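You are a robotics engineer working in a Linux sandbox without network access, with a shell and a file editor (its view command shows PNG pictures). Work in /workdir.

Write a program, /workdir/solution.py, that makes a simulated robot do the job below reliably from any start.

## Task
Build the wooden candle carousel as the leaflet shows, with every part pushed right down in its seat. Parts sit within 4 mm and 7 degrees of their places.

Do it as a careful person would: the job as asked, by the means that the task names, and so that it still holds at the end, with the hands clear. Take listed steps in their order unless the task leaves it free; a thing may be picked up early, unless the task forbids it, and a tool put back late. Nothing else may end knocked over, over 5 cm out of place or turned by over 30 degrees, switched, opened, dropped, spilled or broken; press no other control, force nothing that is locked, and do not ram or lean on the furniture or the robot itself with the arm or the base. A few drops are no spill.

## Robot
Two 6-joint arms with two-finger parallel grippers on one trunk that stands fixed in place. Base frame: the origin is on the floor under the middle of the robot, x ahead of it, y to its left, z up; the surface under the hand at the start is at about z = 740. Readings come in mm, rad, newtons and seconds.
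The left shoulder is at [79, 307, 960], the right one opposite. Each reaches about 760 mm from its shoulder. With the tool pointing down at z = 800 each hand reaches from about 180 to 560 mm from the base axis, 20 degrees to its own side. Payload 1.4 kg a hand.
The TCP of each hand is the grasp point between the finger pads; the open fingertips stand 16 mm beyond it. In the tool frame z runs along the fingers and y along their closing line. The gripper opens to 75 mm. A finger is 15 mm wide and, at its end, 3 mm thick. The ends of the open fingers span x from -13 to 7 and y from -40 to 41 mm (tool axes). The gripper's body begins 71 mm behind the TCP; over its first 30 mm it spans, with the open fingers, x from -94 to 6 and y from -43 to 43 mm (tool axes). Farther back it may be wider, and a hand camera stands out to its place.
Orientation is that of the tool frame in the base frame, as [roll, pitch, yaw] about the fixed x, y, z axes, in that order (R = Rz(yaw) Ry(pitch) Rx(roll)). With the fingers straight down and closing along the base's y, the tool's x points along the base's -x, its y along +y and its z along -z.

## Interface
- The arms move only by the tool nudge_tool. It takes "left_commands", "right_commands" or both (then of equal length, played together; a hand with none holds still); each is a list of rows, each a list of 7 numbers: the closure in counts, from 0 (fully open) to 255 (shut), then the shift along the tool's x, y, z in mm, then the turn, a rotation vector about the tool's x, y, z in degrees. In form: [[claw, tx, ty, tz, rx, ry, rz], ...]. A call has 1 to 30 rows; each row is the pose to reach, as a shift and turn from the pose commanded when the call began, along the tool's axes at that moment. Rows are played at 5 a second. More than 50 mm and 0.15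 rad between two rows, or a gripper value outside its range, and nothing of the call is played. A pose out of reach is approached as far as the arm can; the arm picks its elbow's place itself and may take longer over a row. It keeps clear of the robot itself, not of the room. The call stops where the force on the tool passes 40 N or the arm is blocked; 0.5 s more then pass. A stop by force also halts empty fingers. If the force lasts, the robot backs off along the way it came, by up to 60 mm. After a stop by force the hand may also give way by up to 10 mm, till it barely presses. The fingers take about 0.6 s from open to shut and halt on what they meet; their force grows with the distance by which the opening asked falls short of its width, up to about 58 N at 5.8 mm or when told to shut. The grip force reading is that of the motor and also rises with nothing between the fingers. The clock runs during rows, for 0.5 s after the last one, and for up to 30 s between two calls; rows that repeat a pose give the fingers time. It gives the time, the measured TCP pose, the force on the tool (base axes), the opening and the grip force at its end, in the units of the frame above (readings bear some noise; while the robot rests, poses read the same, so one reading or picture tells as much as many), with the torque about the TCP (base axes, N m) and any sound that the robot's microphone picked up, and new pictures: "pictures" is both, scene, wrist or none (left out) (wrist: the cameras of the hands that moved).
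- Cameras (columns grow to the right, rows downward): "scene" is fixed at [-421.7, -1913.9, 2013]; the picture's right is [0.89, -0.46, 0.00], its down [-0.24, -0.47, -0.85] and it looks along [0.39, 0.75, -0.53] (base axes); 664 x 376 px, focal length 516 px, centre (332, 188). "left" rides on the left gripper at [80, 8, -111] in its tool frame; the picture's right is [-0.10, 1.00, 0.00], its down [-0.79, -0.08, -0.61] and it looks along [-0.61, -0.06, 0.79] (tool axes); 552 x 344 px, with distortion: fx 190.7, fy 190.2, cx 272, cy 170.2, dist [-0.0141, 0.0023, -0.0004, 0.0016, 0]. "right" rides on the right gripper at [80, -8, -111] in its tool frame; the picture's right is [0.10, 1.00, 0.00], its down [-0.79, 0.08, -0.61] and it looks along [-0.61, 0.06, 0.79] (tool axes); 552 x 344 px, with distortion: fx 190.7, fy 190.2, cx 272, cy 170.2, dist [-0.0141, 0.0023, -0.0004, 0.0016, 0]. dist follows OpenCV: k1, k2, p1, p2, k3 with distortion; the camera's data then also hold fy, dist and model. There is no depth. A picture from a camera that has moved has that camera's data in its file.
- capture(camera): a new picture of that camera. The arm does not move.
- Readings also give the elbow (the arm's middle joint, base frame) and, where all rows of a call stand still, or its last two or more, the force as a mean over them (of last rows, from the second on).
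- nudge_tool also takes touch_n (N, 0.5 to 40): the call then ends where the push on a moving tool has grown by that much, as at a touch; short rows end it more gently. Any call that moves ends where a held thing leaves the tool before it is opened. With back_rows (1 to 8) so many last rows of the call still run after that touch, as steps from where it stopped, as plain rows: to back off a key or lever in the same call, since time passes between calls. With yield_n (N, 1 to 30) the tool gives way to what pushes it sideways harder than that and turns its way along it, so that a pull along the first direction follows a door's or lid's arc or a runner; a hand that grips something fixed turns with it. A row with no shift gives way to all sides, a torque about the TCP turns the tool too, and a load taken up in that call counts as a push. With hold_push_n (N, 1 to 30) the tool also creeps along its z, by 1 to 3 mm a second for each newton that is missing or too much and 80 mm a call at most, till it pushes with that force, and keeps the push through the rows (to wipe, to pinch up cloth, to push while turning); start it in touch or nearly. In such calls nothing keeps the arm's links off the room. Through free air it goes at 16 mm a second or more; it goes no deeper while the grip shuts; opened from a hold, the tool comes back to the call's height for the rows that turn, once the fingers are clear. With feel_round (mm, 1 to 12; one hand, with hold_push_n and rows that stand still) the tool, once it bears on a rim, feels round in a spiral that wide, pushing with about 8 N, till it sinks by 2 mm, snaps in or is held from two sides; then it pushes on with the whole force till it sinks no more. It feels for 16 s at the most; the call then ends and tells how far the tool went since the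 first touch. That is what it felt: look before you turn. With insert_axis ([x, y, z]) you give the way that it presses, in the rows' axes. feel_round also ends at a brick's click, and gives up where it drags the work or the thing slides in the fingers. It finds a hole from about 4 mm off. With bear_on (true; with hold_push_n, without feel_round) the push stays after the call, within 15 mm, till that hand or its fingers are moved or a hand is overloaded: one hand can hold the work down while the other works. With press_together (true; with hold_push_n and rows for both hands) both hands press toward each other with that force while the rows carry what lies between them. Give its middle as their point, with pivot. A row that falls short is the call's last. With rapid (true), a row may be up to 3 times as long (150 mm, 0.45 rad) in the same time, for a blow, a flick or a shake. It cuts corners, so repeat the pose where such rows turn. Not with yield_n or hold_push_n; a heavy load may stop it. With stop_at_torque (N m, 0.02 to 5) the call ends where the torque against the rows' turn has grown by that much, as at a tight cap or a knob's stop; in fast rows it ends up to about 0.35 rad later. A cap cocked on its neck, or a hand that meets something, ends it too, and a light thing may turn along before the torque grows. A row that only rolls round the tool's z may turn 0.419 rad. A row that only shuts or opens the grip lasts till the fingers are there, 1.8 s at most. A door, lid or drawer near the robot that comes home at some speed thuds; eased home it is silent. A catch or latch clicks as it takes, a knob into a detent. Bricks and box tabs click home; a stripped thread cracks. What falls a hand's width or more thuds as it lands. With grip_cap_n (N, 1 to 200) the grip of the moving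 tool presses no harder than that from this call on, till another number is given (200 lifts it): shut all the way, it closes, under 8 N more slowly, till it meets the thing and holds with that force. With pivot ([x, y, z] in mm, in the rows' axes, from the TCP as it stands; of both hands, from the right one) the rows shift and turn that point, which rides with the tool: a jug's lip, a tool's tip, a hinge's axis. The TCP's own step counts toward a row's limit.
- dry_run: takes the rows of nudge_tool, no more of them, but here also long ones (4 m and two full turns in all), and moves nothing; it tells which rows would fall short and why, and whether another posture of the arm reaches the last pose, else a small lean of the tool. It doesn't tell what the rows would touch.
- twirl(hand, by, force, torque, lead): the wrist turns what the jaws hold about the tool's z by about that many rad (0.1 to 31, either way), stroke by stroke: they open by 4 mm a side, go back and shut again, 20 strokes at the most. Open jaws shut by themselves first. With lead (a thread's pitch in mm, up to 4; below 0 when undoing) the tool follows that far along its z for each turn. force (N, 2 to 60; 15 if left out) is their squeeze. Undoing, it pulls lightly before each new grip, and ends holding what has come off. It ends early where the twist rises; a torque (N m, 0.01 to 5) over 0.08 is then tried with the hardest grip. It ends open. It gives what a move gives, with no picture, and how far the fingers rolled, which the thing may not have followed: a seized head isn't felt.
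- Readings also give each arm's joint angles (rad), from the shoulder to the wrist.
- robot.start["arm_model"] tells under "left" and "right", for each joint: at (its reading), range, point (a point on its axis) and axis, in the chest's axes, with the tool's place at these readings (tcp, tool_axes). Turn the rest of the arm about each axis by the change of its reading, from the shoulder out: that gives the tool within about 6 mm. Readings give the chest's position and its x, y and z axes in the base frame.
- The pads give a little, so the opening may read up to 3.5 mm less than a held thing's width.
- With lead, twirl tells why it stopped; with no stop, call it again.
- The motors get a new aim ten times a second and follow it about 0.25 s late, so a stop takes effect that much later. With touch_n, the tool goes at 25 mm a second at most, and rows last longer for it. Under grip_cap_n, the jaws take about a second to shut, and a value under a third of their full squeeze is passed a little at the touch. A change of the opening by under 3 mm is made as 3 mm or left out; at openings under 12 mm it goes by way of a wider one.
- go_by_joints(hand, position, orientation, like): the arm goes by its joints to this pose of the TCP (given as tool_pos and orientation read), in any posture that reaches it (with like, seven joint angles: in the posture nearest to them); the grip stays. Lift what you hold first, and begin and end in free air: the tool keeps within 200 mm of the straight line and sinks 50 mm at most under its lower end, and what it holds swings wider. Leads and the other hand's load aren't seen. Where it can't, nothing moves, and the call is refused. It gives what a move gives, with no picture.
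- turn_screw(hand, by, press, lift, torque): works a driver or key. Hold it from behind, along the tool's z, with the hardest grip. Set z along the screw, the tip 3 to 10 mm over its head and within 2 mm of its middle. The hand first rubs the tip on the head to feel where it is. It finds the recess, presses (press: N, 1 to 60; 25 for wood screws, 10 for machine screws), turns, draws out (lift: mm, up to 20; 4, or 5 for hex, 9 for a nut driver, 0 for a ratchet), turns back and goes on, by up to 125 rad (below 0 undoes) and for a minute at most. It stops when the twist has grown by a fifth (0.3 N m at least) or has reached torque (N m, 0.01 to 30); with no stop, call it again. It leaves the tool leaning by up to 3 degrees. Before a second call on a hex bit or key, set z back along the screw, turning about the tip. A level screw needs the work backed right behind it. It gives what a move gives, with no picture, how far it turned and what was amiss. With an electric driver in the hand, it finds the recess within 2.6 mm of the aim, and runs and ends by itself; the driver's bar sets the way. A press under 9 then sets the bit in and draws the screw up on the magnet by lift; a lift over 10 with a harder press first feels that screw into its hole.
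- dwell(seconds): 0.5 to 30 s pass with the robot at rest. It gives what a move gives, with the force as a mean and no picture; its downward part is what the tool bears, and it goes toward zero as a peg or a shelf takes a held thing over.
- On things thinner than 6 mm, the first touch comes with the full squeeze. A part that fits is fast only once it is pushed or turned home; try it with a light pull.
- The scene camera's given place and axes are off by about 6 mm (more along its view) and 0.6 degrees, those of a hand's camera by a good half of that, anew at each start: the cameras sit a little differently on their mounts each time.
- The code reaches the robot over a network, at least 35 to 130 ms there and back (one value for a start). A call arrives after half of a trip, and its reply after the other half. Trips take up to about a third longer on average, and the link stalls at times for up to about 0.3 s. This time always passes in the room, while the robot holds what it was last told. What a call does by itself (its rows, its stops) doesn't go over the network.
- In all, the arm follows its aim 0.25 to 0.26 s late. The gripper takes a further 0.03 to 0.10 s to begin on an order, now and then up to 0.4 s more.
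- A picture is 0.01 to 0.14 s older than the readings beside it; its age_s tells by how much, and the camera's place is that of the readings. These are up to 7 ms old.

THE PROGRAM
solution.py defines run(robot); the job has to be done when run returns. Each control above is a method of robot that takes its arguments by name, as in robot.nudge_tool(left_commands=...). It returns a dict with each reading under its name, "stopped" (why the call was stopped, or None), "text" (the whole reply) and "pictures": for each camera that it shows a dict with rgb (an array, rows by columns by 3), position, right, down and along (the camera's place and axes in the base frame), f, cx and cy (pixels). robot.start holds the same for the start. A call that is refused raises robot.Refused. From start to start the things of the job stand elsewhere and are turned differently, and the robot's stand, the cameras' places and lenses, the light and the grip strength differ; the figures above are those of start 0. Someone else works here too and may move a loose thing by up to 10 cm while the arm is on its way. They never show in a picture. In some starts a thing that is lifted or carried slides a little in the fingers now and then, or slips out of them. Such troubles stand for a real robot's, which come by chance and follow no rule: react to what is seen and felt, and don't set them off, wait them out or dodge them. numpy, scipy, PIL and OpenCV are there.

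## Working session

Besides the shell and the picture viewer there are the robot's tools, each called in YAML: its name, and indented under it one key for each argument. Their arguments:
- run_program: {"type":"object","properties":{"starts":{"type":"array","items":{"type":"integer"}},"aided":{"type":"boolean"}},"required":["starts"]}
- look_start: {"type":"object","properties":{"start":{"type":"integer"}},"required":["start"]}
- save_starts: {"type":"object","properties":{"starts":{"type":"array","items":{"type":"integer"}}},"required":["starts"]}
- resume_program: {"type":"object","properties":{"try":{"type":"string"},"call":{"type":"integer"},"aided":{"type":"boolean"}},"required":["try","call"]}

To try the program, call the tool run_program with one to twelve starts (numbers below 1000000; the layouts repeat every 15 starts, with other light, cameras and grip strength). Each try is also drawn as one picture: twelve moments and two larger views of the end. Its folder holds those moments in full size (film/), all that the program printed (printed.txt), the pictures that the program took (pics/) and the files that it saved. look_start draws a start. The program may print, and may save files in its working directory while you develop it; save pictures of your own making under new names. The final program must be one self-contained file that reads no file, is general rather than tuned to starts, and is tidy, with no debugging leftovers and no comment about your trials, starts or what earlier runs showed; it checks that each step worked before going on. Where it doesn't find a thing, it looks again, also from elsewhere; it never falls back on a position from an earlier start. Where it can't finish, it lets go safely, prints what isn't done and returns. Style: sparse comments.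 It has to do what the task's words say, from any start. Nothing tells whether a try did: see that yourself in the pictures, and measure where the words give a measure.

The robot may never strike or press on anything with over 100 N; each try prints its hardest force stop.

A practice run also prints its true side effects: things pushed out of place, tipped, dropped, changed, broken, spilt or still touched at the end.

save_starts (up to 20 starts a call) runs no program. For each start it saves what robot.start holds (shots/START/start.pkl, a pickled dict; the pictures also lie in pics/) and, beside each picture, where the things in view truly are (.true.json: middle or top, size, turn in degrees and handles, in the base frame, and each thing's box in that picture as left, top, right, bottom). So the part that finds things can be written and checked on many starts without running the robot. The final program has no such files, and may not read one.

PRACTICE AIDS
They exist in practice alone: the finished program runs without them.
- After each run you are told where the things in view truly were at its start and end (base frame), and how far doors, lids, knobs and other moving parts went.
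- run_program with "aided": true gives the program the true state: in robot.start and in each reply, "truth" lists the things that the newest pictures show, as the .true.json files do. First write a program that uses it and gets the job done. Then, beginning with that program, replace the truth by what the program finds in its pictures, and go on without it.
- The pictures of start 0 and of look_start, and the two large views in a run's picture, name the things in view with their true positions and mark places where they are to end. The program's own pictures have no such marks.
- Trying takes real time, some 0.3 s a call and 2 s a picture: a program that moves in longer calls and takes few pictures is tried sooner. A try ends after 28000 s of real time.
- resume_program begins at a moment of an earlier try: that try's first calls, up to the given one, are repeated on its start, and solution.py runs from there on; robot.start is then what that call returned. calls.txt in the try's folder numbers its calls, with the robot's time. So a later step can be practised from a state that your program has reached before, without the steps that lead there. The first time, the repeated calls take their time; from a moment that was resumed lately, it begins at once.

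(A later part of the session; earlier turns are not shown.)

```bash
cd /workdir; cat src/00_head.py src/10_arm.py src/12_motion.py src/15_parts.py
```

```text
"""Builds the candle carousel: spindle, turntable, trees, pillars, candles, crossbar, hub, vanes."""
import collections
import contextlib
import copy
import functools
import itertools

import cv2
import numpy as np
from scipy import ndimage
from scipy.linalg import block_diag
from scipy.spatial import ConvexHull, cKDTree
from scipy.spatial.transform import Rotation

UP = np.array([0.0, 0.0, 1.0])
EX, EY = np.eye(3)[:2]
ORIGIN = np.zeros(3)
DEG = np.pi / 180
TABLE = 740.0
SIDES = ("left", "right")
RANDOM = np.random.default_rng(0)


# ---------------------------------------------------------------- geometry

def unit(v):
    v = np.asarray(v, float)
    return v / np.maximum(np.linalg.norm(v, axis=-1, keepdims=True), 1e-12)


def norm(v):
    return np.sqrt((np.asarray(v, float) ** 2).sum(-1))


def skew(v):
    m = np.zeros(v.shape[:-1] + (3, 3))
    m[..., 2, 1], m[..., 0, 2], m[..., 1, 0] = v[..., 0], v[..., 1], v[..., 2]
    return m - m.swapaxes(-1, -2)


def rotation(v):
    v = np.asarray(v, float)
    a = np.maximum(norm(v), 1e-12)[..., None, None]
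    k = skew(v) / a
    return np.eye(3) + np.sin(a) * k + (1 - np.cos(a)) * (k @ k)


def rotvec(R):
    return Rotation.from_matrix(R.reshape(-1, 3, 3)).as_rotvec().reshape(R.shape[:-1])


def pose(p=(0, 0, 0), R=np.eye(3)):
    p = np.asarray(p, float)
    T = np.zeros(np.broadcast_shapes(p.shape[:-1], R.shape[:-2]) + (4, 4))
    T[..., :3, :3], T[..., :3, 3], T[..., 3, 3] = R, p, 1
    return T


def turn(axis, angle):
    return pose(R=rotation(np.multiply.outer(angle, axis)))


def inv(T):
    Rt = T[..., :3, :3].swapaxes(-1, -2)
    return pose(-(Rt @ T[..., :3, 3:])[..., 0], Rt)


def apply(T, P):
    P = np.asarray(P, float)
    if P.ndim == 1:
        return T[..., :3, :3] @ P + T[..., :3, 3]
    return P @ T[..., :3, :3].swapaxes(-1, -2) + T[..., None, :3, 3]


def moved(T, twist):
    """T shifted and turned about its own origin, along the outer axes."""
    return pose(T[..., :3, 3] + twist[..., :3], rotation(twist[..., 3:]) @ T[..., :3, :3])


def offset(T, origin):
    return np.concatenate([T[..., :3, 3] - origin[..., :3, 3],
                           rotvec(T[..., :3, :3] @ origin[..., :3, :3].swapaxes(-1, -2))], -1)


def shifted(T, d):
    return pose(d) @ T


def wrap(a):
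    return (a + np.pi) % (2 * np.pi) - np.pi


def aimed(heading, tilt):
    """Tool orientation with level jaws, the fingers leaning by tilt toward heading."""
    return turn(UP, heading) @ turn(EY, np.pi - np.asarray(tilt))


# ---------------------------------------------------------------- arm

JOINTS = [0, 1, 3, 4, 5, 6]
# Errors of an arm: joint zeros, sag per N m, play by last motion, play by load, the arm's mounting,
# link lengths, the camera's mounting, its lens, and what is left over in the present posture.
ZERO, SAG, PLAY, LOAD, STAND, LINK, MOUNT, LENS, REST = (
    slice(a, b) for a, b in itertools.pairwise((0, 6, 12, 18, 24, 30, 33, 39, 42, 48)))
ERRORS = 48
ERROR_MEAN = np.zeros(ERRORS)
ERROR_MEAN[SAG] = 0, 7e-4, 4e-4, 5e-3, 6e-3, 5e-3
ERROR_MEAN[PLAY] = 2.7e-3, 6e-4, 1e-4, 1e-4, 1.2e-3, 8e-4
ERROR_MEAN[LOAD] = 0, 5e-4, 0, 1e-3, 1e-3, 1e-3
ERROR_SPREAD = np.r_[0.015, 0.012, 0.012, 0.04, 0.04, 0.04, 1e-6, 2e-4, 5e-4, 2e-3, 3e-3, 2e-3, [4e-4] * 6,
                     1e-6, 1e-3, 1e-6, [1e-3] * 3, 4, 4, 4, 0.012, 0.012, 1e-6, [2e-3] * 3,
                     [2.5] * 3, [0.004] * 3, 0.006, 0.6, 0.6, [0.3] * 3, [1.2e-3] * 3]


class Chain:
    """Kinematics of one arm, with the errors between its motors and its hand."""

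    def __init__(self, start, side):
        model, chest = start["arm_model"][side], np.array(start["chest position"])
        self.side, self.sign = side, 1 if side == "left" else -1
        self.at = np.array(model["at"])[JOINTS]
        self.low, self.high = np.array(model["range"])[JOINTS].T
        self.points = np.array(model["point"])[JOINTS] + chest
        self.axes = unit(np.array(model["axis"])[JOINTS])
        self.tool = pose(np.array(model["tcp"]) + chest,
                         Rotation.from_matrix(np.array(model["tool_axes"]).T).as_matrix())
        roll = self.tool[:3, 2]
        wrist = self.points[5] + roll * ((self.points[4] - self.points[5]) @ roll)
        self.wrist = apply(inv(self.tool), wrist)
        self.reach0 = norm((self.points[1] - self.points[0])[:2])
        self.links = norm(np.diff([*self.points[1:4], wrist], axis=0))
        self.plain0 = self.plain_angles(self.tool)[0]
        self.sense = np.sign(np.diag(self.plain_angles(self.fk(self.at + 0.01 * np.eye(6)))[0] - self.plain0))
        along = unit([-0.6095, -0.0600 * self.sign, 0.7906])
        right = unit(np.cross([-0.7868, -0.0770 * self.sign, -0.6123], along))
        self.mount0 = pose([80, 8.2 * self.sign, -111], np.array([right, np.cross(along, right), along]).T)
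        self.error, self.cast = ERROR_MEAN.copy(), np.ones(3)

    def frames(self, q):
        q = np.asarray(q, float)
        R = rotation((q - self.at)[..., None] * self.axes)
        steps = pose(self.points - (R @ self.points[..., None])[..., 0], R)
        for j in range(1, 6):
            steps[..., j, :, :] = steps[..., j - 1, :, :] @ steps[..., j, :, :]
        points = (steps[..., :3, :3] @ self.points[..., None])[..., 0] + steps[..., :3, 3]
        axes = (steps[..., :3, :3] @ self.axes[..., None])[..., 0]
        return points, axes, steps[..., 5, :, :] @ self.tool

    def fk(self, q):
        return self.frames(q)[2]

    def jacobian(self, q, point=None):
        points, axes, T = self.frames(q)
        return np.c_[np.cross(axes, (T[:3, 3] if point is None else point) - points), axes].T

    def plain_angles(self, T):
        w = apply(T, self.wrist) - [*self.points[0, :2], self.points[1, 2]]
        azimuth = np.arctan2(w[..., 1], w[..., 0])
        R = rotation(np.multiply.outer(-azimuth, UP)) @ T[..., :3, :3]
        pitch = np.arctan2(R[..., 0, 2], -R[..., 2, 2])
        a, b, c = self.links
        r = np.hypot(w[..., 0], w[..., 1]) - self.reach0 - c * np.sin(pitch)
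        z = w[..., 2] + c * np.cos(pitch)
        bend = (r * r + z * z - a * a - b * b) / (2 * a * b)
        elbow = np.arccos(np.clip(bend, -1, 1))
        upper = np.arctan2(z, r) + np.arctan2(b * np.sin(elbow), a + b * np.cos(elbow))
        angles = [azimuth, upper, elbow, pitch - upper + elbow, np.arcsin(np.clip(R[..., 1, 2], -1, 1)),
                  np.arctan2(R[..., 1, 0], R[..., 1, 1])]
        return np.stack(angles, -1), bend

    def ik(self, T):
        """Joint angles, and the least room (rad) that they leave to a limit; below 0 is out of reach."""
        angles, bend = self.plain_angles(T)
        q = self.at + self.sense * (angles - self.plain0)
        room = np.minimum(q - self.low, self.high - q).min(-1)
        return q, np.minimum(room, np.where(bend < 1, 0.5 * (angles[..., 2] - 0.2), 0.9 - bend))

    def weight_torque(self, q):
        P, axes, T = self.frames(q)
        masses = [(P[..., 1, :] + P[..., 2, :]) / 2, (P[..., 2, :] + P[..., 3, :]) / 2,
                  (P[..., 3, :] + P[..., 4, :]) / 2, P[..., 5, :], apply(T, [-35.0, 0, -100])]
        torque = 0
        for k, (centre, kg) in enumerate(zip(masses, (1.3, 1.0, 0.45, 0.4, 0.8))):
            moment = (np.cross(centre[..., None, :] - P, -UP) * axes).sum(-1)
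            torque = torque + 9.81e-3 * kg * moment * (np.arange(6) <= k + 1)
        return torque

    def hand(self, q, play=0, error=None, load=0):
        """Where the tool truly is at these motor angles."""
        e = self.error if error is None else error
        torque = self.weight_torque(q) + load
        P, _, T = self.frames(q + e[..., ZERO] + e[..., SAG] * torque + e[..., PLAY] * play
                              + e[..., LOAD] * np.tanh(torque / 0.1))
        T = shifted(T, (np.diff(P[..., 1:5, :], axis=-2) * e[..., LINK, None]).sum(-2))
        stand = pose(self.points[0])
        return moved(moved(stand, e[..., STAND]) @ inv(stand) @ T, e[..., REST])

    def mount(self, error=None):
        return moved(self.mount0, (self.error if error is None else error)[..., MOUNT])

    def solve(self, T, rounds=1):
        """Motor angles that truly bring the tool to T, and their room."""
        q, room = self.ik(T)
        for _ in range(rounds):
            q, room = self.ik(T @ inv(self.hand(q)) @ self.fk(q))
        return q, room

    def error_jacobian(self, q, play, camera):
        e = self.error + np.r_[np.zeros((1, ERRORS)), 1e-5 * np.eye(ERRORS)]
        T = self.hand(q, play, e) @ (self.mount(e) if camera else np.eye(4))
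        return offset(T[1:], T[0]).T / 1e-5

    def motor_angles(self, reading):
        """Joint readings, refined by the finer reading of the tool's place."""
        q = np.array(reading[self.side + "_joint angles"])[JOINTS]
        T = pose(reading[self.side + "_tool_pos"],
                 Rotation.from_euler("xyz", reading[self.side + "_orientation"]).as_matrix())
        w = np.r_[[1 / 0.08] * 3, [1 / 4e-4] * 3]
        J = self.jacobian(q) * w[:, None]
        return q + np.linalg.solve(J.T @ J + np.eye(6) / 4e-4 ** 2, J.T @ (w * offset(T, self.fk(q))))


# The joints are springs with friction: N mm per rad, and how far they trail their aim.
STIFFNESS = np.array([80, 80, 80, 10, 10, 10]) * 1e3
DRAG = np.array([4.2, 14.5, 8, 10, 6.5, 6.5]) * 1e-3
STEP_SPREAD = np.array([1.5, 3.5, 3.5, 3.3, 2.3, 3]) * 1e-3
OPEN = 75.0


class Stopped(Exception):
    pass


class Arm(Chain):
    """Moves one arm by its joints."""

    def __init__(self, robot, side):
        super().__init__(robot.start, side)
        self.robot, self.other, self.claw = robot, None, 0
        self.q = self.aim = self.motor_angles(robot.start)
        self.play, self.bias, self.load = np.zeros(6), np.zeros(6), np.zeros(6)
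        self.read(robot.start)

    @property
    def place(self):
        return self.hand(self.q, self.play, load=self.load)

    def read(self, reply):
        q = self.motor_angles(reply)
        if abs(q - self.q).max() > 8e-4:
            lag = q - self.aim - self.bias
            self.q, self.play = q, np.tanh(lag / 0.002)
            self.load = (lag - np.clip(lag, -1.5 * DRAG, 1.5 * DRAG)) * STIFFNESS / 1000
        self.opening, self.reply = reply[self.side + "_grip_width"], reply

    def send(self, aims, claws=None, **options):
        claws = np.broadcast_to(self.claw if claws is None else claws, len(aims))
        steps = [self.path(pair, 44) for pair in itertools.pairwise([self.aim, *aims])]
        aims, claws = np.concatenate(steps), np.repeat(claws, [len(s) for s in steps])
        for k in range(0, len(aims), 30):
            T = inv(self.fk(self.aim)) @ self.fk(aims[k:k + 30])
            rows = np.c_[claws[k:k + 30], T[:, :3, 3], rotvec(T[:, :3, :3]) / DEG]
            try:
                reply = self.robot.nudge_tool(**{self.side + "_commands": rows.tolist()}, **options)
            except self.robot.Refused as refusal:
                raise Stopped(str(refusal)) from refusal
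            self.aim, self.claw = aims[k:k + 30][-1], claws[k:k + 30][-1]
            self.read(reply)
            self.other.read(reply)
            if reply["stopped"]:
                self.aim = self.q
                raise Stopped(reply["stopped"])

    def lead(self, Q):
        """Aims that make the joints follow Q in spite of their friction."""
        at, sense, aims = self.q, np.zeros(6), []
        for q in Q:
            go = abs(q - at) > 1.5e-3
            at, sense = np.where(go, q, at), np.where(go, np.sign(q - at), sense)
            aims.append(q + sense * DRAG - self.bias)
        return np.array(aims), sense

    def follow(self, Q, push=None, claws=None, **options):
        """Goes along motor angles, a row each. push is the force (N) on a point that each row adds."""
        aims, sense = self.lead(Q)
        if push is not None:
            extra = np.array([self.jacobian(q, p)[:3].T @ f / STIFFNESS for q, p, f in zip(Q, *push)])
            aims = aims + extra * next((s for s in (1, 0.8, 0.6, 0.4, 0.2) if self.allows(aims + s * extra)), 0)
        self.send(aims, claws, **options)
        return sense

    def allows(self, Q):
        T = self.fk(Q)
        return self.ik(T)[1].min() > 0.003 and CHEST.distance(apply(T, BODY_TIPS)).min() > 2

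    def path(self, corners, step):
        """Rows through these motor angles."""
        rows = []
        for a, b in itertools.pairwise(corners):
            T = self.fk(np.linspace(a, b, 21))
            d = offset(T[1:], T[:-1])
            count = int(20 * max(norm(d[:, :3]).max() / step, norm(d[:, 3:]).max() / min(0.13, step / 300))) + 1
            rows += list(np.linspace(a, b, count + 1)[1:])
        return rows

    def line(self, T, step):
        """Motor angles along the straight way to T."""
        start = self.place
        d = offset(T, start)
        count = int(max(norm(d[:3]) / step, norm(d[3:]) / min(0.1, step / 100))) + 1
        Q, slack = self.solve(moved(start, np.linspace(0, 1, count + 1)[1:, None] * d), 2)
        if slack.min() < -0.01:
            raise Stopped("out of reach")
        return list(Q)

    def move(self, Q, **options):
        """Goes through free air, and learns from where it ends how the joints lie off their aims."""
        start = self.q
        sense = self.follow([*Q, Q[-1]], **options)
        if abs(self.q - Q[-1]).max() > 0.1:
            raise Stopped("the arm fell short")
        sure = (abs(Q[-1] - start) > 0.02) & (sense == np.sign(Q[-1] - start))
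        self.bias = self.bias + 0.25 * sure * np.clip(self.q - Q[-1], -0.01, 0.01)

    def step(self, change):
        """Moves some joints a little, while friction holds the others."""
        self.send([self.q + change + np.sign(change) * DRAG - self.bias] * 2)

    def home_in(self, point, target, height, tolerance):
        """Brings a point of the tool to where the shoulder alone would lower it, by about height, onto target."""
        for _ in range(9):
            p = apply(self.place, point)
            J = self.jacobian(self.q, p)[:3]
            level = (J - np.outer(J[:, 1], J[2] / J[2, 1]))[:2].T
            levers = norm(level) + 1e-6
            pairs = [list(pair) for pair in itertools.combinations((0, 2, 3, 4), 2)]
            joints = [1] + min(pairs, key=lambda k: (STEP_SPREAD[k] * levers[k] + 40 / levers[k]).sum()
                               / (abs(np.linalg.det(unit(level[k]))) + 1e-6))
            change = np.zeros(6)
            change[joints] = np.linalg.solve(J[:, joints], target - p)
            miss, sink = change * levers, -change[1] * J[2, 1]
            change[abs(miss) < tolerance] = 0
            if abs(sink - height) > 1.2 + 0.3 * height:
                change[1] = (height - sink) / J[2, 1]
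            if not change.any():
                break
            self.step(change)
        return norm(miss)

    def lower(self, point, height, rows):
        """Brings a point of the tool to this height by the shoulder alone, so that friction holds the other joints."""
        p = apply(self.place, point)
        change = (height - p[2]) / self.jacobian(self.q, p)[2, 1]
        self.send(self.q - self.bias + np.outer(np.r_[np.arange(rows) + 1, rows] / rows * change + np.sign(change) * DRAG[1], np.eye(6)[1]))

    def relax(self):
        self.send([self.q - self.bias] * 2)

    def sync(self):
        """Makes the robot's aim the pose that the arm is in."""
        q, T = self.q, self.fk(self.q)
        with contextlib.suppress(self.robot.Refused):
            self.read(self.robot.go_by_joints(hand=self.side, position=T[:3, 3].tolist(),
                                              orientation=Rotation.from_matrix(T[:3, :3]).as_euler("xyz").tolist()))
            self.aim = q

    def grip(self, opening, force=None, rows=1):
        claw = 255 * (1 - np.clip(opening, 0, OPEN) / OPEN)
        self.send([self.aim] * rows, claw, **({} if force is None else {"grip_cap_n": force}))

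    def view(self):
        picture = self.robot.capture(camera=self.side)["pictures"][self.side]
        return View(picture, self, self.q, self.play, self.opening)

# ---------------------------------------------------------------- the kit

def slab(x, y, height, corner):
    cuts = (0, corner), (0.3 * corner, 0.3 * corner), (corner, 0)
    return Block([(sx * (x - a), sy * (y - b), z) for sx in (-1, 1) for sy in (-1, 1) for a, b in cuts for z in (0, height)])


def spokes(count, radius, z):
    return [turn(UP, 2 * np.pi * k / count) @ pose([radius, 0, z]) for k in range(count)]


def beads(z):
    """The turned ring between two necks of a pillar."""
    return [Round([(9, z - 6), (7, z - 3)]), Round([(7, z - 3), (9, z), (7, z + 3)]), Round([(7, z + 3), (8.7, z + 8)])]


class Part(Shape):
    """A shape of the kit. It looks the same in so many turns about z (0 for a round one)."""

    def __init__(self, name, turns, solids, holes=()):
        super().__init__(solids, holes)
        self.name, self.turns = name, turns


CUPS = [pose([x, y, 30.5]) for x in (-49.5, 49.5) for y in (-58, 58)]
PILLAR_HOLES, TREE_HOLES, VANE_HOLES = spokes(2, 78, 20), spokes(3, 34, 8.5), spokes(6, 21, 14.7)
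BOARD_HOLES = [pose([48 * k - 120, -13, 24]) for k in range(6)]
BLADE = pose([0, 0, 7.35]) @ turn(EX, 30 * DEG)

BASE = Part("base", 2, [Round([(98, 0), (98, 20)]), Round([(8.9, 20), (8.9, 35.5)])]
            + [Round([(10, 20), (10, 30.5)], at=c[:2, 3]) for c in CUPS],
            [round_hole([0, 0, 35.5], 4.2)] + [round_hole(h[:3, 3], 6) for h in PILLAR_HOLES]
            + [round_hole(c[:3, 3], 7.4) for c in CUPS])
SPINDLE = Part("spindle", 0, [Round([(3.9, 0), (3.9, 186), (2.7, 189)]), Round([(8.9, 34.7), (8.9, 38.8)])])
TURNTABLE = Part("turntable", 3, [Round([(50, 0), (50, 8.5)], WHITE), Round([(11.9, 8.5), (11.9, 27)])],
                 [round_hole([0, 0, 27], 4.2)] + [round_hole(h[:3, 3], 3.4, WHITE) for h in TREE_HOLES])
TREE = Part("tree", 0, [Round([(3.15, 0), (3.15, 8)]), Round([(7.7, 8), (7.7, 13)]), Round([(13, 13), (8, 28.5)], GREEN),
                        Round([(10.6, 28.5), (5.4, 43.7)], GREEN), Round([(7.7, 43.7), (1, 62)], GREEN)])
PILLAR = Part("pillar", 0, [Round([(5.6, 0), (5.6, 14)]), Round([(9, 14), (9, 24)]), *beads(30), Round([(8.7, 38), (8.7, 110)]),
                            *beads(116), Round([(8.9, 124), (8.9, 134.4)]), Round([(4.9, 134.4), (4.9, 149), (3.6, 151)])])
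CANDLE = Part("candle", 0, [Round([(6.85, 0), (6.85, 62), (2.5, 69)], RED)])
CROSSBAR = Part("crossbar", 2, [slab(92, 12, 14, 8)],
                [round_hole([x, 0, 14], r) for x, r in ((-78, 5.3), (0, 4.75), (78, 5.3))])
HUB = Part("hub", 6, [Round([(29, 0), (29, 14.7)], RED), Round([(9, 14.7), (9, 23.7), (4.9, 28)]),
                      Round([(4.9, 28), (6.9, 33.4), (3.7, 39)])], [square_hole(h, 8, RED) for h in VANE_HOLES])
VANE = Part("vane", 1, [box((-3.75, 3.75), (-3.75, 3.75), (-14, 0)), box((-3.75, 45.7), (-4.73, 4.73), (0, 12.7)),
                        Block(apply(BLADE, [(x, s * w, z) for x, w in ((30, 8.1), (84.2, 20.2), (90.2, 13.2))
                                            for s in (-1, 1) for z in (-1.5, 1.5)]))])
BOARD = Part("board", 1, [slab(146, 31, 24, 3)], [square_hole(h, 8.5) for h in BOARD_HOLES])
RACK = Part("rack", 1, [slab(126, 52, 24, 3)], [round_hole([x, -30, 24], 3.5) for x in (-52, 0, 52)])
STORED = {SPINDLE: (RACK, [pose([0, y, 4]) for y in (-30, 30)]),
          PILLAR: (RACK, [pose([x, y, 10]) for x in (-52, 52) for y in (-30, 30)]),
          CANDLE: (RACK, [pose([x, y, 4]) for x in (-104, 104) for y in (-30, 30)]),
          VANE: (BOARD, [turn(UP, a) @ h @ pose(UP * 1.7) @ turn(UP, b * DEG)
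                         for h in BOARD_HOLES for a in (0, np.pi) for b in (-90, 90)])}
KIT = {BASE: 1, RACK: 1, BOARD: 1, SPINDLE: 1, PILLAR: 2, CANDLE: 4, TURNTABLE: 1, HUB: 1, TREE: 3, CROSSBAR: 1, VANE: 6}


def resting(part, up, above=0.0):
    """The part on the table, with this one of its directions upward."""
    up = unit(up)
    T = pose(R=rotation(unit(np.cross(up, UP) + 1e-9 * EX) * np.arccos(up[2]))) @ pose(-part.middle)
    return shifted(T, UP * (TABLE + above - apply(T, part.corners)[:, 2].min()))


ON_BLADE, ON_SIDE = np.array([-0.213, -0.489, 0.846]), np.array([0.139, -0.988, 0.069])
LYING = {TREE: (1, 0, -0.14), CANDLE: EX, PILLAR: EX, SPINDLE: (1, 0, 0.035)}


class Step:
    """A step of the leaflet: the seats of a part in its holder, how far it travels into them, and the last push (N)."""

    def __init__(self, part, holder, seats, depth, push, guides):
        self.part, self.holder, self.seats, self.depth, self.push, self.guides = part, holder, seats, depth, push, guides
        count = {CROSSBAR: 2, VANE: 1}.get(part, 36)
        self.turns, self.lift = turn(UP, 2 * np.pi * np.arange(count) / count), depth + 16


def sunk(holes, depth):
    return [hole @ pose(-UP * depth) for hole in holes]


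STEPS = [Step(SPINDLE, BASE, [pose(UP * 4.3)], 31.2, 7, [BASE]),
         Step(TURNTABLE, BASE, [pose(UP * 43.2)], 150, 4, [SPINDLE]),
         Step(TREE, TURNTABLE, sunk(TREE_HOLES, 8), 8, 6, [TURNTABLE, SPINDLE, TREE]),
         Step(PILLAR, BASE, sunk(PILLAR_HOLES, 14), 14, 8, [BASE]),
         Step(CANDLE, BASE, sunk(CUPS, 10.5), 10.5, 8, [BASE]),
         Step(CROSSBAR, BASE, [pose(UP * 140.4)], 53, 7, [SPINDLE, PILLAR]),
         Step(HUB, BASE, [pose(UP * 172)], 21.3, 5, [SPINDLE, CROSSBAR]),
         Step(VANE, HUB, VANE_HOLES, 14, 5, [HUB, VANE])]
STEP_OF = {step.part: step for step in STEPS}
PEGS = {SPINDLE: (0.15, 2, 3), TREE: (0.17, 1.6, 2), PILLAR: (0.15, 2.5, 3), CANDLE: (0.17, 2.5, 3)}  # lean, lead (mm), push (N)
TIPS = {VANE: np.array([0, 0, -14.0])}
```

```bash
cd /workdir; cat src/05_shape.py src/20_view.py src/30_calib.py
```

```text
# ---------------------------------------------------------------- shapes

WOOD, RED, GREEN, WHITE, BLACK = range(5)
FAR = 30.0


def ring(radius, spacing):
    a = np.linspace(0, 2 * np.pi, max(int(2 * np.pi * radius / spacing), 8), endpoint=False)
    return np.c_[np.cos(a), np.sin(a), 0 * a]


def between(a, b, spacing):
    n = int(norm(np.subtract(b, a)) / spacing) + 1
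    return np.add(a, np.outer((np.arange(n) + 0.5) / n, np.subtract(b, a)))


def table_of(*columns):
    n = max(len(c) for c in columns if np.ndim(c) == 2)
    return np.hstack([np.broadcast_to(c, (n, np.shape(c)[-1] if np.ndim(c) else 1)) for c in columns])


class Round:
    """A convex turned solid, given by its (radius, height) pairs from below.

    Rows of edges: place, direction, the two faces' normals, colour, is it a hole's rim.
    Rows of flanks: place on the axis, radius, normal (outward, upward), colour.
    """

    def __init__(self, profile, colour=WOOD, at=(0, 0)):
        outline = np.array([(0, profile[0][1]), *profile, (0, profile[-1][1])], float)
        normals = unit(np.diff(outline, axis=0)[:, ::-1] * [1, -1])
        at, widest = np.array([*at, 0.0]), outline[:, 0].max()
        spacing, around = 1.5 + widest / 30, ring(1, 2 * np.arccos(widest / (widest + 0.2)))
        self.planes, self.edges, self.flanks, self.surface = [], [], [], []
        for k, (a, b) in enumerate(itertools.pairwise(outline)):
            n, before = normals[k], normals[k - 1]
            sides = (around if abs(n[0]) > 1e-6 else around[:1]) * n[0] + UP * n[1]
            self.planes.append(table_of(sides, -(sides @ at + n @ a)[:, None]))
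            self.surface += [at + ring(r, 3) * r + UP * z for r, z in between(a, b, 3)]
            if k:
                out = ring(a[0], spacing)
                self.edges.append(table_of(at + out * a[0] + UP * a[1], np.cross(UP, out),
                                           out * before[0] + UP * before[1], out * n[0] + UP * n[1], colour, 0))
            if abs(n[0]) > 1e-6:
                r, z = between(a, b, spacing).T
                self.flanks.append(table_of(at + np.outer(z, UP), r[:, None], n, colour))
        self.corners = np.concatenate([at + around * r + UP * z for r, z in profile])


class Block:
    """The convex hull of some corners."""

    def __init__(self, corners, colour=WOOD):
        self.corners = np.array(corners, float)
        hull = ConvexHull(self.corners)
        self.planes, self.edges, self.flanks, self.surface = [np.unique(hull.equations.round(4), axis=0)], [], [], []
        for f, (corner, normal) in enumerate(zip(self.corners[hull.simplices], hull.equations[:, :3])):
            for k, g in enumerate(hull.neighbors[f]):
                a, b, other = corner[k - 1], corner[k - 2], hull.equations[g, :3]
                if g > f and normal @ other < 0.999:
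                    self.edges.append(table_of(between(a, b, 1.5 + norm(b - a) / 80), unit(b - a), normal, other, colour, 0))
                    self.surface.append(between(a, b, 3))
            self.surface += [between(corner[0] + t * (corner[1] - corner[0]), corner[0] + t * (corner[2] - corner[0]), 4)
                             for t in between([0], [1], 4 / norm(corner - corner[0]).max())[:, 0]]


def box(x, y, z, colour=WOOD):
    return Block(list(itertools.product(x, y, z)), colour)


def round_hole(centre, radius, colour=WOOD):
    out = ring(radius, 1.2)
    return table_of(centre + out * radius, np.cross(UP, out), UP, -out, colour, 1)


def square_hole(seat, width, colour=WOOD):
    sides = [(seat @ turn(UP, k * np.pi / 2))[:3, :3].T for k in range(4)]
    return np.concatenate([table_of(seat[:3, 3] + between(x - y, x + y, 2.4 / width) * width / 2, y, UP, -x, colour, 1)
                           for x, y, _ in sides])


def thinned(P, spacing):
    cells = np.floor(P / spacing).astype(np.int64) @ [1, 1 << 20, 1 << 40]
    return P[np.unique(cells, return_index=True)[1]]


class Shape:
    """A union of convex solids, with the rims of its holes."""

    def __init__(self, solids, holes=()):
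        self.solids = [np.concatenate(s.planes).astype(np.float32) for s in solids]
        self.hulls = [s.corners for s in solids]
        self.corners = np.concatenate(self.hulls)
        self.middle = (self.corners.min(0) + self.corners.max(0)) / 2
        self.radius = norm(self.corners - self.middle).max()
        self.flanks = np.concatenate([np.zeros((0, 7))] + [f for s in solids for f in s.flanks])
        edges = np.concatenate([e for s in solids for e in s.edges] + list(holes))
        self.edges = edges[self.distance(edges[:, :3]) > -0.4]
        surface = np.concatenate([p for s in solids for p in s.surface] + [self.corners])
        self.surface = thinned(surface[self.distance(surface) > -0.4], 2.5)

    def distance(self, P):
        """How far P lies outside, at the least."""
        flat = np.ascontiguousarray(P.reshape(-1, 3).T, np.float32)
        return np.min([(s[:, :3] @ flat + s[:, 3:]).max(0) for s in self.solids], 0).reshape(P.shape[:-1])

    def field(self):
        cell = max(1.0, self.radius / 50)
        low = self.corners.min(0) - FAR
        axes = [np.arange(a, b + cell, cell) for a, b in zip(low, self.corners.max(0) + FAR)]
        slices = [self.distance(np.stack(np.meshgrid(x, *axes[1:], indexing="ij"), -1)[0]) for x in axes[0]]
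        return low.astype(np.float32), cell, np.minimum(slices, FAR).astype(np.float16)

    def gap(self, P):
        """The same from a table, and no farther than FAR."""
        low, cell, values = self.field
        k = ((P - low) * np.float32(1 / cell) + np.float32(0.5)).astype(np.int32)
        return values.ravel()[np.ravel_multi_index(np.moveaxis(k, -1, 0), values.shape, mode="clip")]

    def hides(self, eye, P, margin=-0.4):
        """Whether the shape, grown by margin, lies between the eye and P."""
        hidden = np.zeros(len(P), bool)
        d = P - eye
        t = np.clip(d @ (self.middle - eye) / (d * d).sum(1), 0, 1)
        near = np.nonzero(norm(eye + d * t[:, None] - self.middle) < self.radius + margin + 1)[0]
        d = np.ascontiguousarray(d[near].T, np.float32)
        for s in self.solids if len(near) else ():
            slope = s[:, :3] @ d
            cross = (margin - s[:, 3] - s[:, :3] @ eye).astype(np.float32)[:, None] / np.where(slope == 0, 1e-9, slope)
            hidden[near] |= np.where(slope < 0, cross, 0).max(0, initial=0) < np.where(slope >= 0, cross, 1).min(0, initial=1)
        return hidden

    def outline(self, eye):
        """Edges as seen from eye: place, direction, outward, colour, kind (0 outline, 1 hole's rim, 2 crease)."""
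        e = self.edges
        first, second = (((eye - e[:, :3]) * e[:, k:k + 3]).sum(1) > 0 for k in (6, 9))
        rim = e[:, 13] > 0
        crease = first & second & ~rim & ((e[:, 6:9] * e[:, 9:12]).sum(1) < 0.6)
        keep = np.where(rim, first, (first != second) | crease)
        rows = [np.c_[e[:, :6], np.where(rim[:, None], e[:, 9:12], e[:, 6:9] + e[:, 9:12]), e[:, 12], rim + 2 * crease][keep]]
        f = self.flanks
        to_eye = eye - f[:, :3]
        cosine = (f[:, 3] - f[:, 5] / f[:, 4] * to_eye[:, 2]) / np.maximum(norm(to_eye[:, :2]), 1e-6)
        f, to_eye, cosine = (a[abs(cosine) < 0.98] for a in (f, to_eye, cosine))
        for side in (-1, 1):
            a = np.arctan2(to_eye[:, 1], to_eye[:, 0]) + side * np.arccos(cosine)
            out = np.c_[np.cos(a), np.sin(a), 0 * a]
            rows.append(np.c_[f[:, :3] + out * f[:, 3:4], UP * f[:, 4:5] - out * f[:, 5:6],
                              out * f[:, 4:5] + UP * f[:, 5:6], f[:, 6], 0 * a])
        return np.concatenate(rows)


def wedge(*sections):
    """A piece of the finger: sections of (z, least x, thickness), its pad in the plane y = 0."""
    return Block([(x, y, z) for z, back, thick in sections for x in (back, 6.5) for y in (0, thick)], BLACK)


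FINGER = Shape([wedge((16, -5, 2.5), (2, -13, 3.5), (-18, -32, 7.5)),
                wedge((-18, -32, 7.5), (-44, -58, 19), (-55, -74, 25), (-71, -74, 25)),
                wedge((-55, -74, 25), (-60, -95, 25), (-71, -95, 25))])
PALM = Shape([box((-95, 6.5), (-43, 43), (-92, -62), BLACK), box((-97, -60), (-25, 25), (-111, -90), BLACK),
              Round([(30, -205), (30, -90)], BLACK, (-45, 0))])
CAMERA = Shape([Block([(x, y, z) for x, z in ((82, -105), (101, -124), (86, -137), (67, -120)) for y in (-22, 22)], BLACK),
                box((-20, 70), (-12, 12), (-129, -119), BLACK)])


def hand_bodies(T, opening):
    """Shapes and places of the two fingers, the palm and the camera."""
    half = pose([0, opening / 2, 0])
    return [(FINGER, T @ half), (FINGER, T @ np.diag([1, -1, 1, 1]) @ half), (PALM, T), (CAMERA, T)]


def hides(bodies, eye, P, margin):
    hidden = np.zeros(len(P), bool)
    for shape, T in bodies:
        back = inv(T)
        hidden |= shape.hides(apply(back, eye), apply(back, P), margin)
    return hidden

# ---------------------------------------------------------------- pictures

def ramp(x, low, high):
    return np.clip((x - low) / (high - low), 0, 1)


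def sample(image, uv, how=cv2.INTER_LINEAR):
    shape = uv.shape[:-1]
    flat = uv.reshape(-1, 2).astype(np.float32)
    grid = np.resize(flat, (len(flat) // 512 + 1, 512, 2))
    out = cv2.remap(image, grid, None, how, borderMode=cv2.BORDER_REPLICATE)
    return out.reshape((-1,) + image.shape[2:])[:len(flat)].reshape(shape + image.shape[2:])


def edges(rgb, contrast):
    """Strength and doubled direction of the edges, as two numbers a pixel."""
    image = cv2.GaussianBlur(rgb.astype(np.float32), (0, 0), 0.6)
    gx, gy = (cv2.Scharr(image, -1, *d, scale=1 / 32) for d in ((1, 0), (0, 1)))
    xx, yy, xy, light = (cv2.transform(a, np.ones((1, 3))) for a in (gx * gx, gy * gy, gx * gy, image))
    return np.dstack([xx - yy, 2 * xy]) / (xx + yy + (contrast * (light / 3 + 60)) ** 2)[..., None]


class View:
    """A hand camera's picture with the arm's state."""

    def __init__(self, picture, chain, q, play, opening):
        self.chain, self.q, self.play, self.opening = chain, q, play, opening
        self.rgb = np.asarray(picture["rgb"])
        self.lens = np.array([picture["f"], picture.get("fy", picture["f"]), picture["cx"], picture["cy"]])
        self.dist = np.array(picture.get("dist", np.zeros(5)), float)
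        self.rest = chain.error[REST].copy()
        self.update()

    def update(self):
        e = self.chain.error.copy()
        e[REST] = self.rest
        self.hand = self.chain.hand(self.q, self.play, e)
        self.camera = self.hand @ self.chain.mount()
        self.eye = self.camera[:3, 3]
        self.focal, self.centre = self.lens[:2] * (1 + e[LENS][0]), self.lens[2:] + e[LENS][1:]

    def jacobian(self):
        """The camera's shift, turn and lens by the arm's errors."""
        return np.r_[self.chain.error_jacobian(self.q, self.play, True), np.eye(ERRORS)[LENS]]

    def project(self, P):
        X = (P - self.eye) @ self.camera[:3, :3]
        z = np.maximum(X[..., 2], 1e-3)
        x, y = np.clip(X[..., 0] / z, -9, 9), np.clip(X[..., 1] / z, -9, 9)
        k1, k2, p1, p2 = self.dist[:4]
        r2 = np.minimum(x * x + y * y, 6)
        g = 1 + r2 * (k1 + r2 * k2)
        return np.stack([x * g + 2 * p1 * x * y + p2 * (r2 + 2 * x * x),
                         y * g + 2 * p2 * x * y + p1 * (r2 + 2 * y * y)], -1) * self.focal + self.centre

    def rays(self, uv):
        flat = ((np.asarray(uv, float) - self.centre) / self.focal).reshape(-1, 1, 2)
        xy = cv2.undistortPoints(flat, np.eye(3), self.dist).reshape(-1, 2)
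        return unit(np.c_[xy, np.ones(len(xy))]) @ self.camera[:3, :3].T

    def on_plane(self, uv, z):
        d = self.rays(uv)
        return self.eye + d * ((z - self.eye[2]) / np.minimum(d[:, 2], -0.02))[:, None]

    def inside(self, uv, margin=2):
        size = np.array(self.rgb.shape[1::-1]) - 1
        return ((uv > margin) & (uv < size - margin)).all(-1)

    def slopes(self, P, normal):
        """How the picture of P moves along normal with P, and with the camera's shift, turn and lens."""
        uv = self.project(P)
        g = np.stack([((self.project(P + 0.01 * e) - uv) * normal).sum(-1) / 0.01 for e in np.eye(3)], -1)
        return g, np.c_[-g, np.cross(g, P - self.eye), ((uv - self.centre) * normal).sum(-1), normal]

    def hand_bodies(self):
        return hand_bodies(self.hand, self.opening)[:3]

    def clear_of_hand(self):
        uv = np.stack(np.meshgrid(np.arange(0, self.rgb.shape[1], 4), np.arange(0, self.rgb.shape[0], 4)), -1)
        hidden = hides(self.hand_bodies(), self.eye, self.eye + 300 * self.rays(uv.reshape(-1, 2)), 3)
        mask = cv2.resize((~hidden).reshape(uv.shape[:2]).astype(np.uint8), self.rgb.shape[1::-1])
        return cv2.erode(mask, np.ones((11, 11)))

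    def covered(self, bodies):
        mask = np.zeros(self.rgb.shape[:2], np.uint8)
        for shape, T in bodies:
            for corners in shape.hulls:
                P = apply(T, corners)
                if ((P - self.eye) @ self.camera[:3, 2]).min() > 20:
                    cv2.fillConvexPoly(mask, cv2.convexHull(self.project(P).round().astype(np.int32)), 1)
        return mask

    def sight(self, P):
        """How well the view shows these points: 0 where it doesn't, more from nearby and from above."""
        uv, d = self.project(P), self.eye - P
        return self.inside(uv, 6) * sample(self.clear_of_hand, uv) * (0.3 + unit(d)[..., 2].clip(0)) * (300 / norm(d)) ** 2

    def colours(self):
        """How much each pixel looks like wood, red, green, white and bare table."""
        image = cv2.GaussianBlur(self.rgb.astype(np.float32), (0, 0), 0.7)
        uv = np.stack(np.meshgrid(np.arange(4, image.shape[1], 8), np.arange(4, image.shape[0], 8)), -1)
        ground, seen = self.on_plane(uv.reshape(-1, 2), TABLE), sample(image, uv)
        plain = (abs(ground[:, 0] - 430) < 330) & ~hides(self.hand_bodies(), self.eye, ground, 3)
        plain = plain.reshape(uv.shape[:2]) & (np.ptp(seen / self.chain.cast, axis=2) < 0.09 * (seen.mean(2) + 10))
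        table = np.clip(np.median(seen[plain], 0), 30, 170) if plain.sum() > 20 else 90 * self.chain.cast
        level = shine = seen.mean(2) / table.mean()
        for limit in (9, 1.35, 1.2, 1.15, 1.15):
            weight = (plain & (level < limit * shine)).astype(np.float32)
            shine = ((cv2.GaussianBlur(level * weight, (0, 0), 5) + 0.01) / (cv2.GaussianBlur(weight, (0, 0), 5) + 0.01))
        r, g, b = np.moveaxis((image + 6) / (table + 6), -1, 0)
        light = (r + g + b) / 3
        red = ramp((r - 2 * g + b) / light, 0.25, 0.6) * ramp((r - g) / light, 0.25, 0.5)
        green = ramp((g - np.maximum(r, b)) / light, 0.06, 0.2)
        bright = ramp(light / cv2.resize(np.clip(shine, 0.9, 1.9), light.shape[::-1]), 1.35, 1.7)
        bright = np.maximum(bright, ramp(image.min(2), 215, 245))
        warm = ramp((r - b) / light, 0.1, 0.26)
        wood = np.maximum(warm * (1 - red) * (1 - green) * ramp((g - b) / light, -0.02, 0.06), bright * 0.8)
        white = bright * (1 - ramp((r - b) / light, 0.2, 0.4))
        bare = (1 - ramp(np.maximum(abs(r - b), abs(g - (r + b) / 2)) / light, 0.08, 0.22)) * (1 - bright)
        return (np.dstack([wood, red, green, white, bare]) * 255).astype(np.uint8)

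    @functools.lru_cache(20)
    def edge_map(self, blur):
        if not blur:
            return edges(self.rgb, 0.1)
        return cv2.GaussianBlur(self.edge_map(0), (0, 0), blur) * np.hypot(1, 0.7 * blur)


def colour_cast(views):
    """The colour of the table in front of the robot, at a brightness of 1."""
    P = np.stack(np.meshgrid(np.arange(220, 660, 20), np.arange(-300, 320, 20), TABLE), -1).reshape(-1, 3)
    seen = np.concatenate([sample(view.rgb, view.project(P))[view.sight(P) > 0] for view in views]) + 1.0
    tints = seen / seen.mean(1, keepdims=True)
    off = norm(tints - np.median(tints, 0))
    return tints[off < np.median(off)].mean(0)

# ---------------------------------------------------------------- calibration

def features(view):
    """SIFT features of the picture and of its view from above: pixels, descriptors, is it bare table."""
    grey = np.log(view.rgb.mean(2, dtype=np.float32) + 8)
    free = view.clear_of_hand
    smooth = cv2.GaussianBlur(view.rgb.astype(np.float32), (0, 0), 1.5)
    tint = (smooth.max(2) - smooth.min(2)) / (smooth.max(2) + 10)
    bare = cv2.erode((tint < 0.2).astype(np.uint8), np.ones((15, 15)))
    ground = np.stack(np.meshgrid(np.arange(120, 900, 1.3), np.arange(-480, 480, 1.3) + view.eye[1], TABLE), -1)[:, :, 0]
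    upright = np.stack(np.meshgrid(np.arange(0, grey.shape[1] - 1, 0.6), np.arange(0, grey.shape[0] - 1, 0.6)), -1)
    found = []
    for grid in (upright, view.project(ground)):
        grid = grid.astype(np.float32)
        image = sample(grey, grid)
        detail = cv2.GaussianBlur(image, (0, 0), 1.0) - cv2.GaussianBlur(image, (0, 0), 10)
        detail /= np.sqrt(cv2.GaussianBlur(detail ** 2, (0, 0), 10) + 0.02 ** 2)
        mask = sample(free, grid) * view.inside(grid, 5)
        keys, marks = cv2.SIFT_create(1500, contrastThreshold=0.03).detectAndCompute(
            np.clip(128 + 50 * detail, 0, 255).astype(np.uint8), mask.astype(np.uint8))
        if len(keys) < 5:
            found.append(None)
            continue
        uv = sample(grid, np.array([k.pt for k in keys]) - 0.25).astype(float)
        found.append((uv, np.sqrt(marks / marks.sum(1, keepdims=True)), sample(bare, uv) > 0))
    return found


def matches(views):
    found = [features(v) for v in views]
    pairs = []
    for i, j in itertools.combinations(range(len(views)), 2):
        rows = []
        for a, b in zip(found[i], found[j]):
            if a and b:
                alike = a[1] @ b[1].T
                best, each = alike.argmax(1), np.arange(len(alike))
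                mutual, first = alike.argmax(0)[best] == each, 1 - alike[each, best]
                alike[each, best] = 0
                k = np.nonzero(mutual & (first < 0.6 * (1 - alike.max(1))))[0]
                rows.append(np.c_[a[0][k], b[0][best[k]], a[2][k] & b[2][best[k]]])
        if rows and sum(map(len, rows)) >= 12:
            pairs.append((i, j, np.concatenate(rows)))
    return pairs


def pair_terms(a, b, rows, scale):
    """Robust normal equations that two views' common points give for the two cameras."""
    da, db, gap = a.rays(rows[:, :2]), b.rays(rows[:, 2:4]), b.eye - a.eye
    c = (da * db).sum(1)
    sa = np.clip((da @ gap - c * (db @ gap)) / np.maximum(1 - c * c, 1e-4), 100, 1200)
    sb = np.clip((c * (da @ gap) - db @ gap) / np.maximum(1 - c * c, 1e-4), 100, 1200)
    P = (a.eye + da * sa[:, None] + b.eye + db * sb[:, None]) / 2
    by_point, by_camera, r = np.zeros((len(P), 4, 3)), np.zeros((len(P), 4, 18)), np.zeros((len(P), 4))
    for k, v in enumerate((a, b)):
        r[:, 2 * k:2 * k + 2] = v.project(P) - rows[:, 2 * k:2 * k + 2]
        for m in range(2):
            by_point[:, 2 * k + m], by_camera[:, 2 * k + m, 9 * k:9 * k + 9] = v.slopes(P, np.eye(2)[[m] * len(P)])
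    U, S, Vt = np.linalg.svd(by_point)
    across = U[:, :, 3]
    upward = np.einsum("nik,nk->ni", U[:, :, :3], Vt[:, :, 2] / np.maximum(S, 1e-4))
    spread = norm(upward)
    miss = (across * r).sum(1)
    high = (P[:, 2] - TABLE - (upward * r).sum(1)) / spread
    weight = (1 + (miss / scale) ** 2) ** -2 * (sa > 100) * (sb > 100)
    flat = weight * (1 + (high / scale) ** 2) ** -2 * rows[:, 4] * (P[:, 0] < 680) * (abs(P[:, 2] - TABLE) < 40 * scale)
    J = np.r_[np.einsum("ni,nij->nj", across, by_camera), -np.einsum("ni,nij->nj", upward / spread[:, None], by_camera)]
    w = np.r_[weight, flat] / 0.6 ** 2
    return J.T @ (J * w[:, None]), J.T @ (w * np.r_[miss, high])


def calibrate(chains, views):
    """Fits both arms' errors to the points that the views have in common. Gives their covariance."""
    pairs = matches(views)
    n = 2 * ERRORS + 6 * len(views)
    prior = np.r_[ERROR_SPREAD, ERROR_SPREAD, np.tile(ERROR_SPREAD[REST], len(views))] ** -2.0
    for scale in (40, 25, 16, 10, 6, 4, 3, 2, 1.5, 1.2, 1.2, 1.2):
        H, g, M = np.zeros((9 * len(views),) * 2), np.zeros(9 * len(views)), np.zeros((9 * len(views), n))
        for i, j, rows in pairs:
            k = np.r_[9 * i:9 * i + 9, 9 * j:9 * j + 9]
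            Hk, gk = pair_terms(views[i], views[j], rows, scale)
            H[np.ix_(k, k)] += Hk
            g[k] += gk
        for i, v in enumerate(views):
            J, first = v.jacobian(), SIDES.index(v.chain.side) * ERRORS
            M[9 * i:9 * i + 9, first:first + REST.start] = J[:, :REST.start]
            M[9 * i:9 * i + 9, 2 * ERRORS + 6 * i:2 * ERRORS + 6 * i + 6] = J[:, REST]
        now = np.concatenate([c.error - ERROR_MEAN for c in chains] + [v.rest for v in views])
        unit_scale = prior ** -0.5
        covariance = np.linalg.inv((M * unit_scale).T @ H @ (M * unit_scale) + np.eye(n)) * np.outer(unit_scale, unit_scale)
        step = -covariance @ (M.T @ g + prior * now)
        for chain, d in zip(chains, step[:2 * ERRORS].reshape(2, -1)):
            chain.error += d
        for v, d in zip(views, step[2 * ERRORS:].reshape(-1, 6)):
            v.rest += d
            v.update()
    return covariance[:2 * ERRORS, :2 * ERRORS]
```

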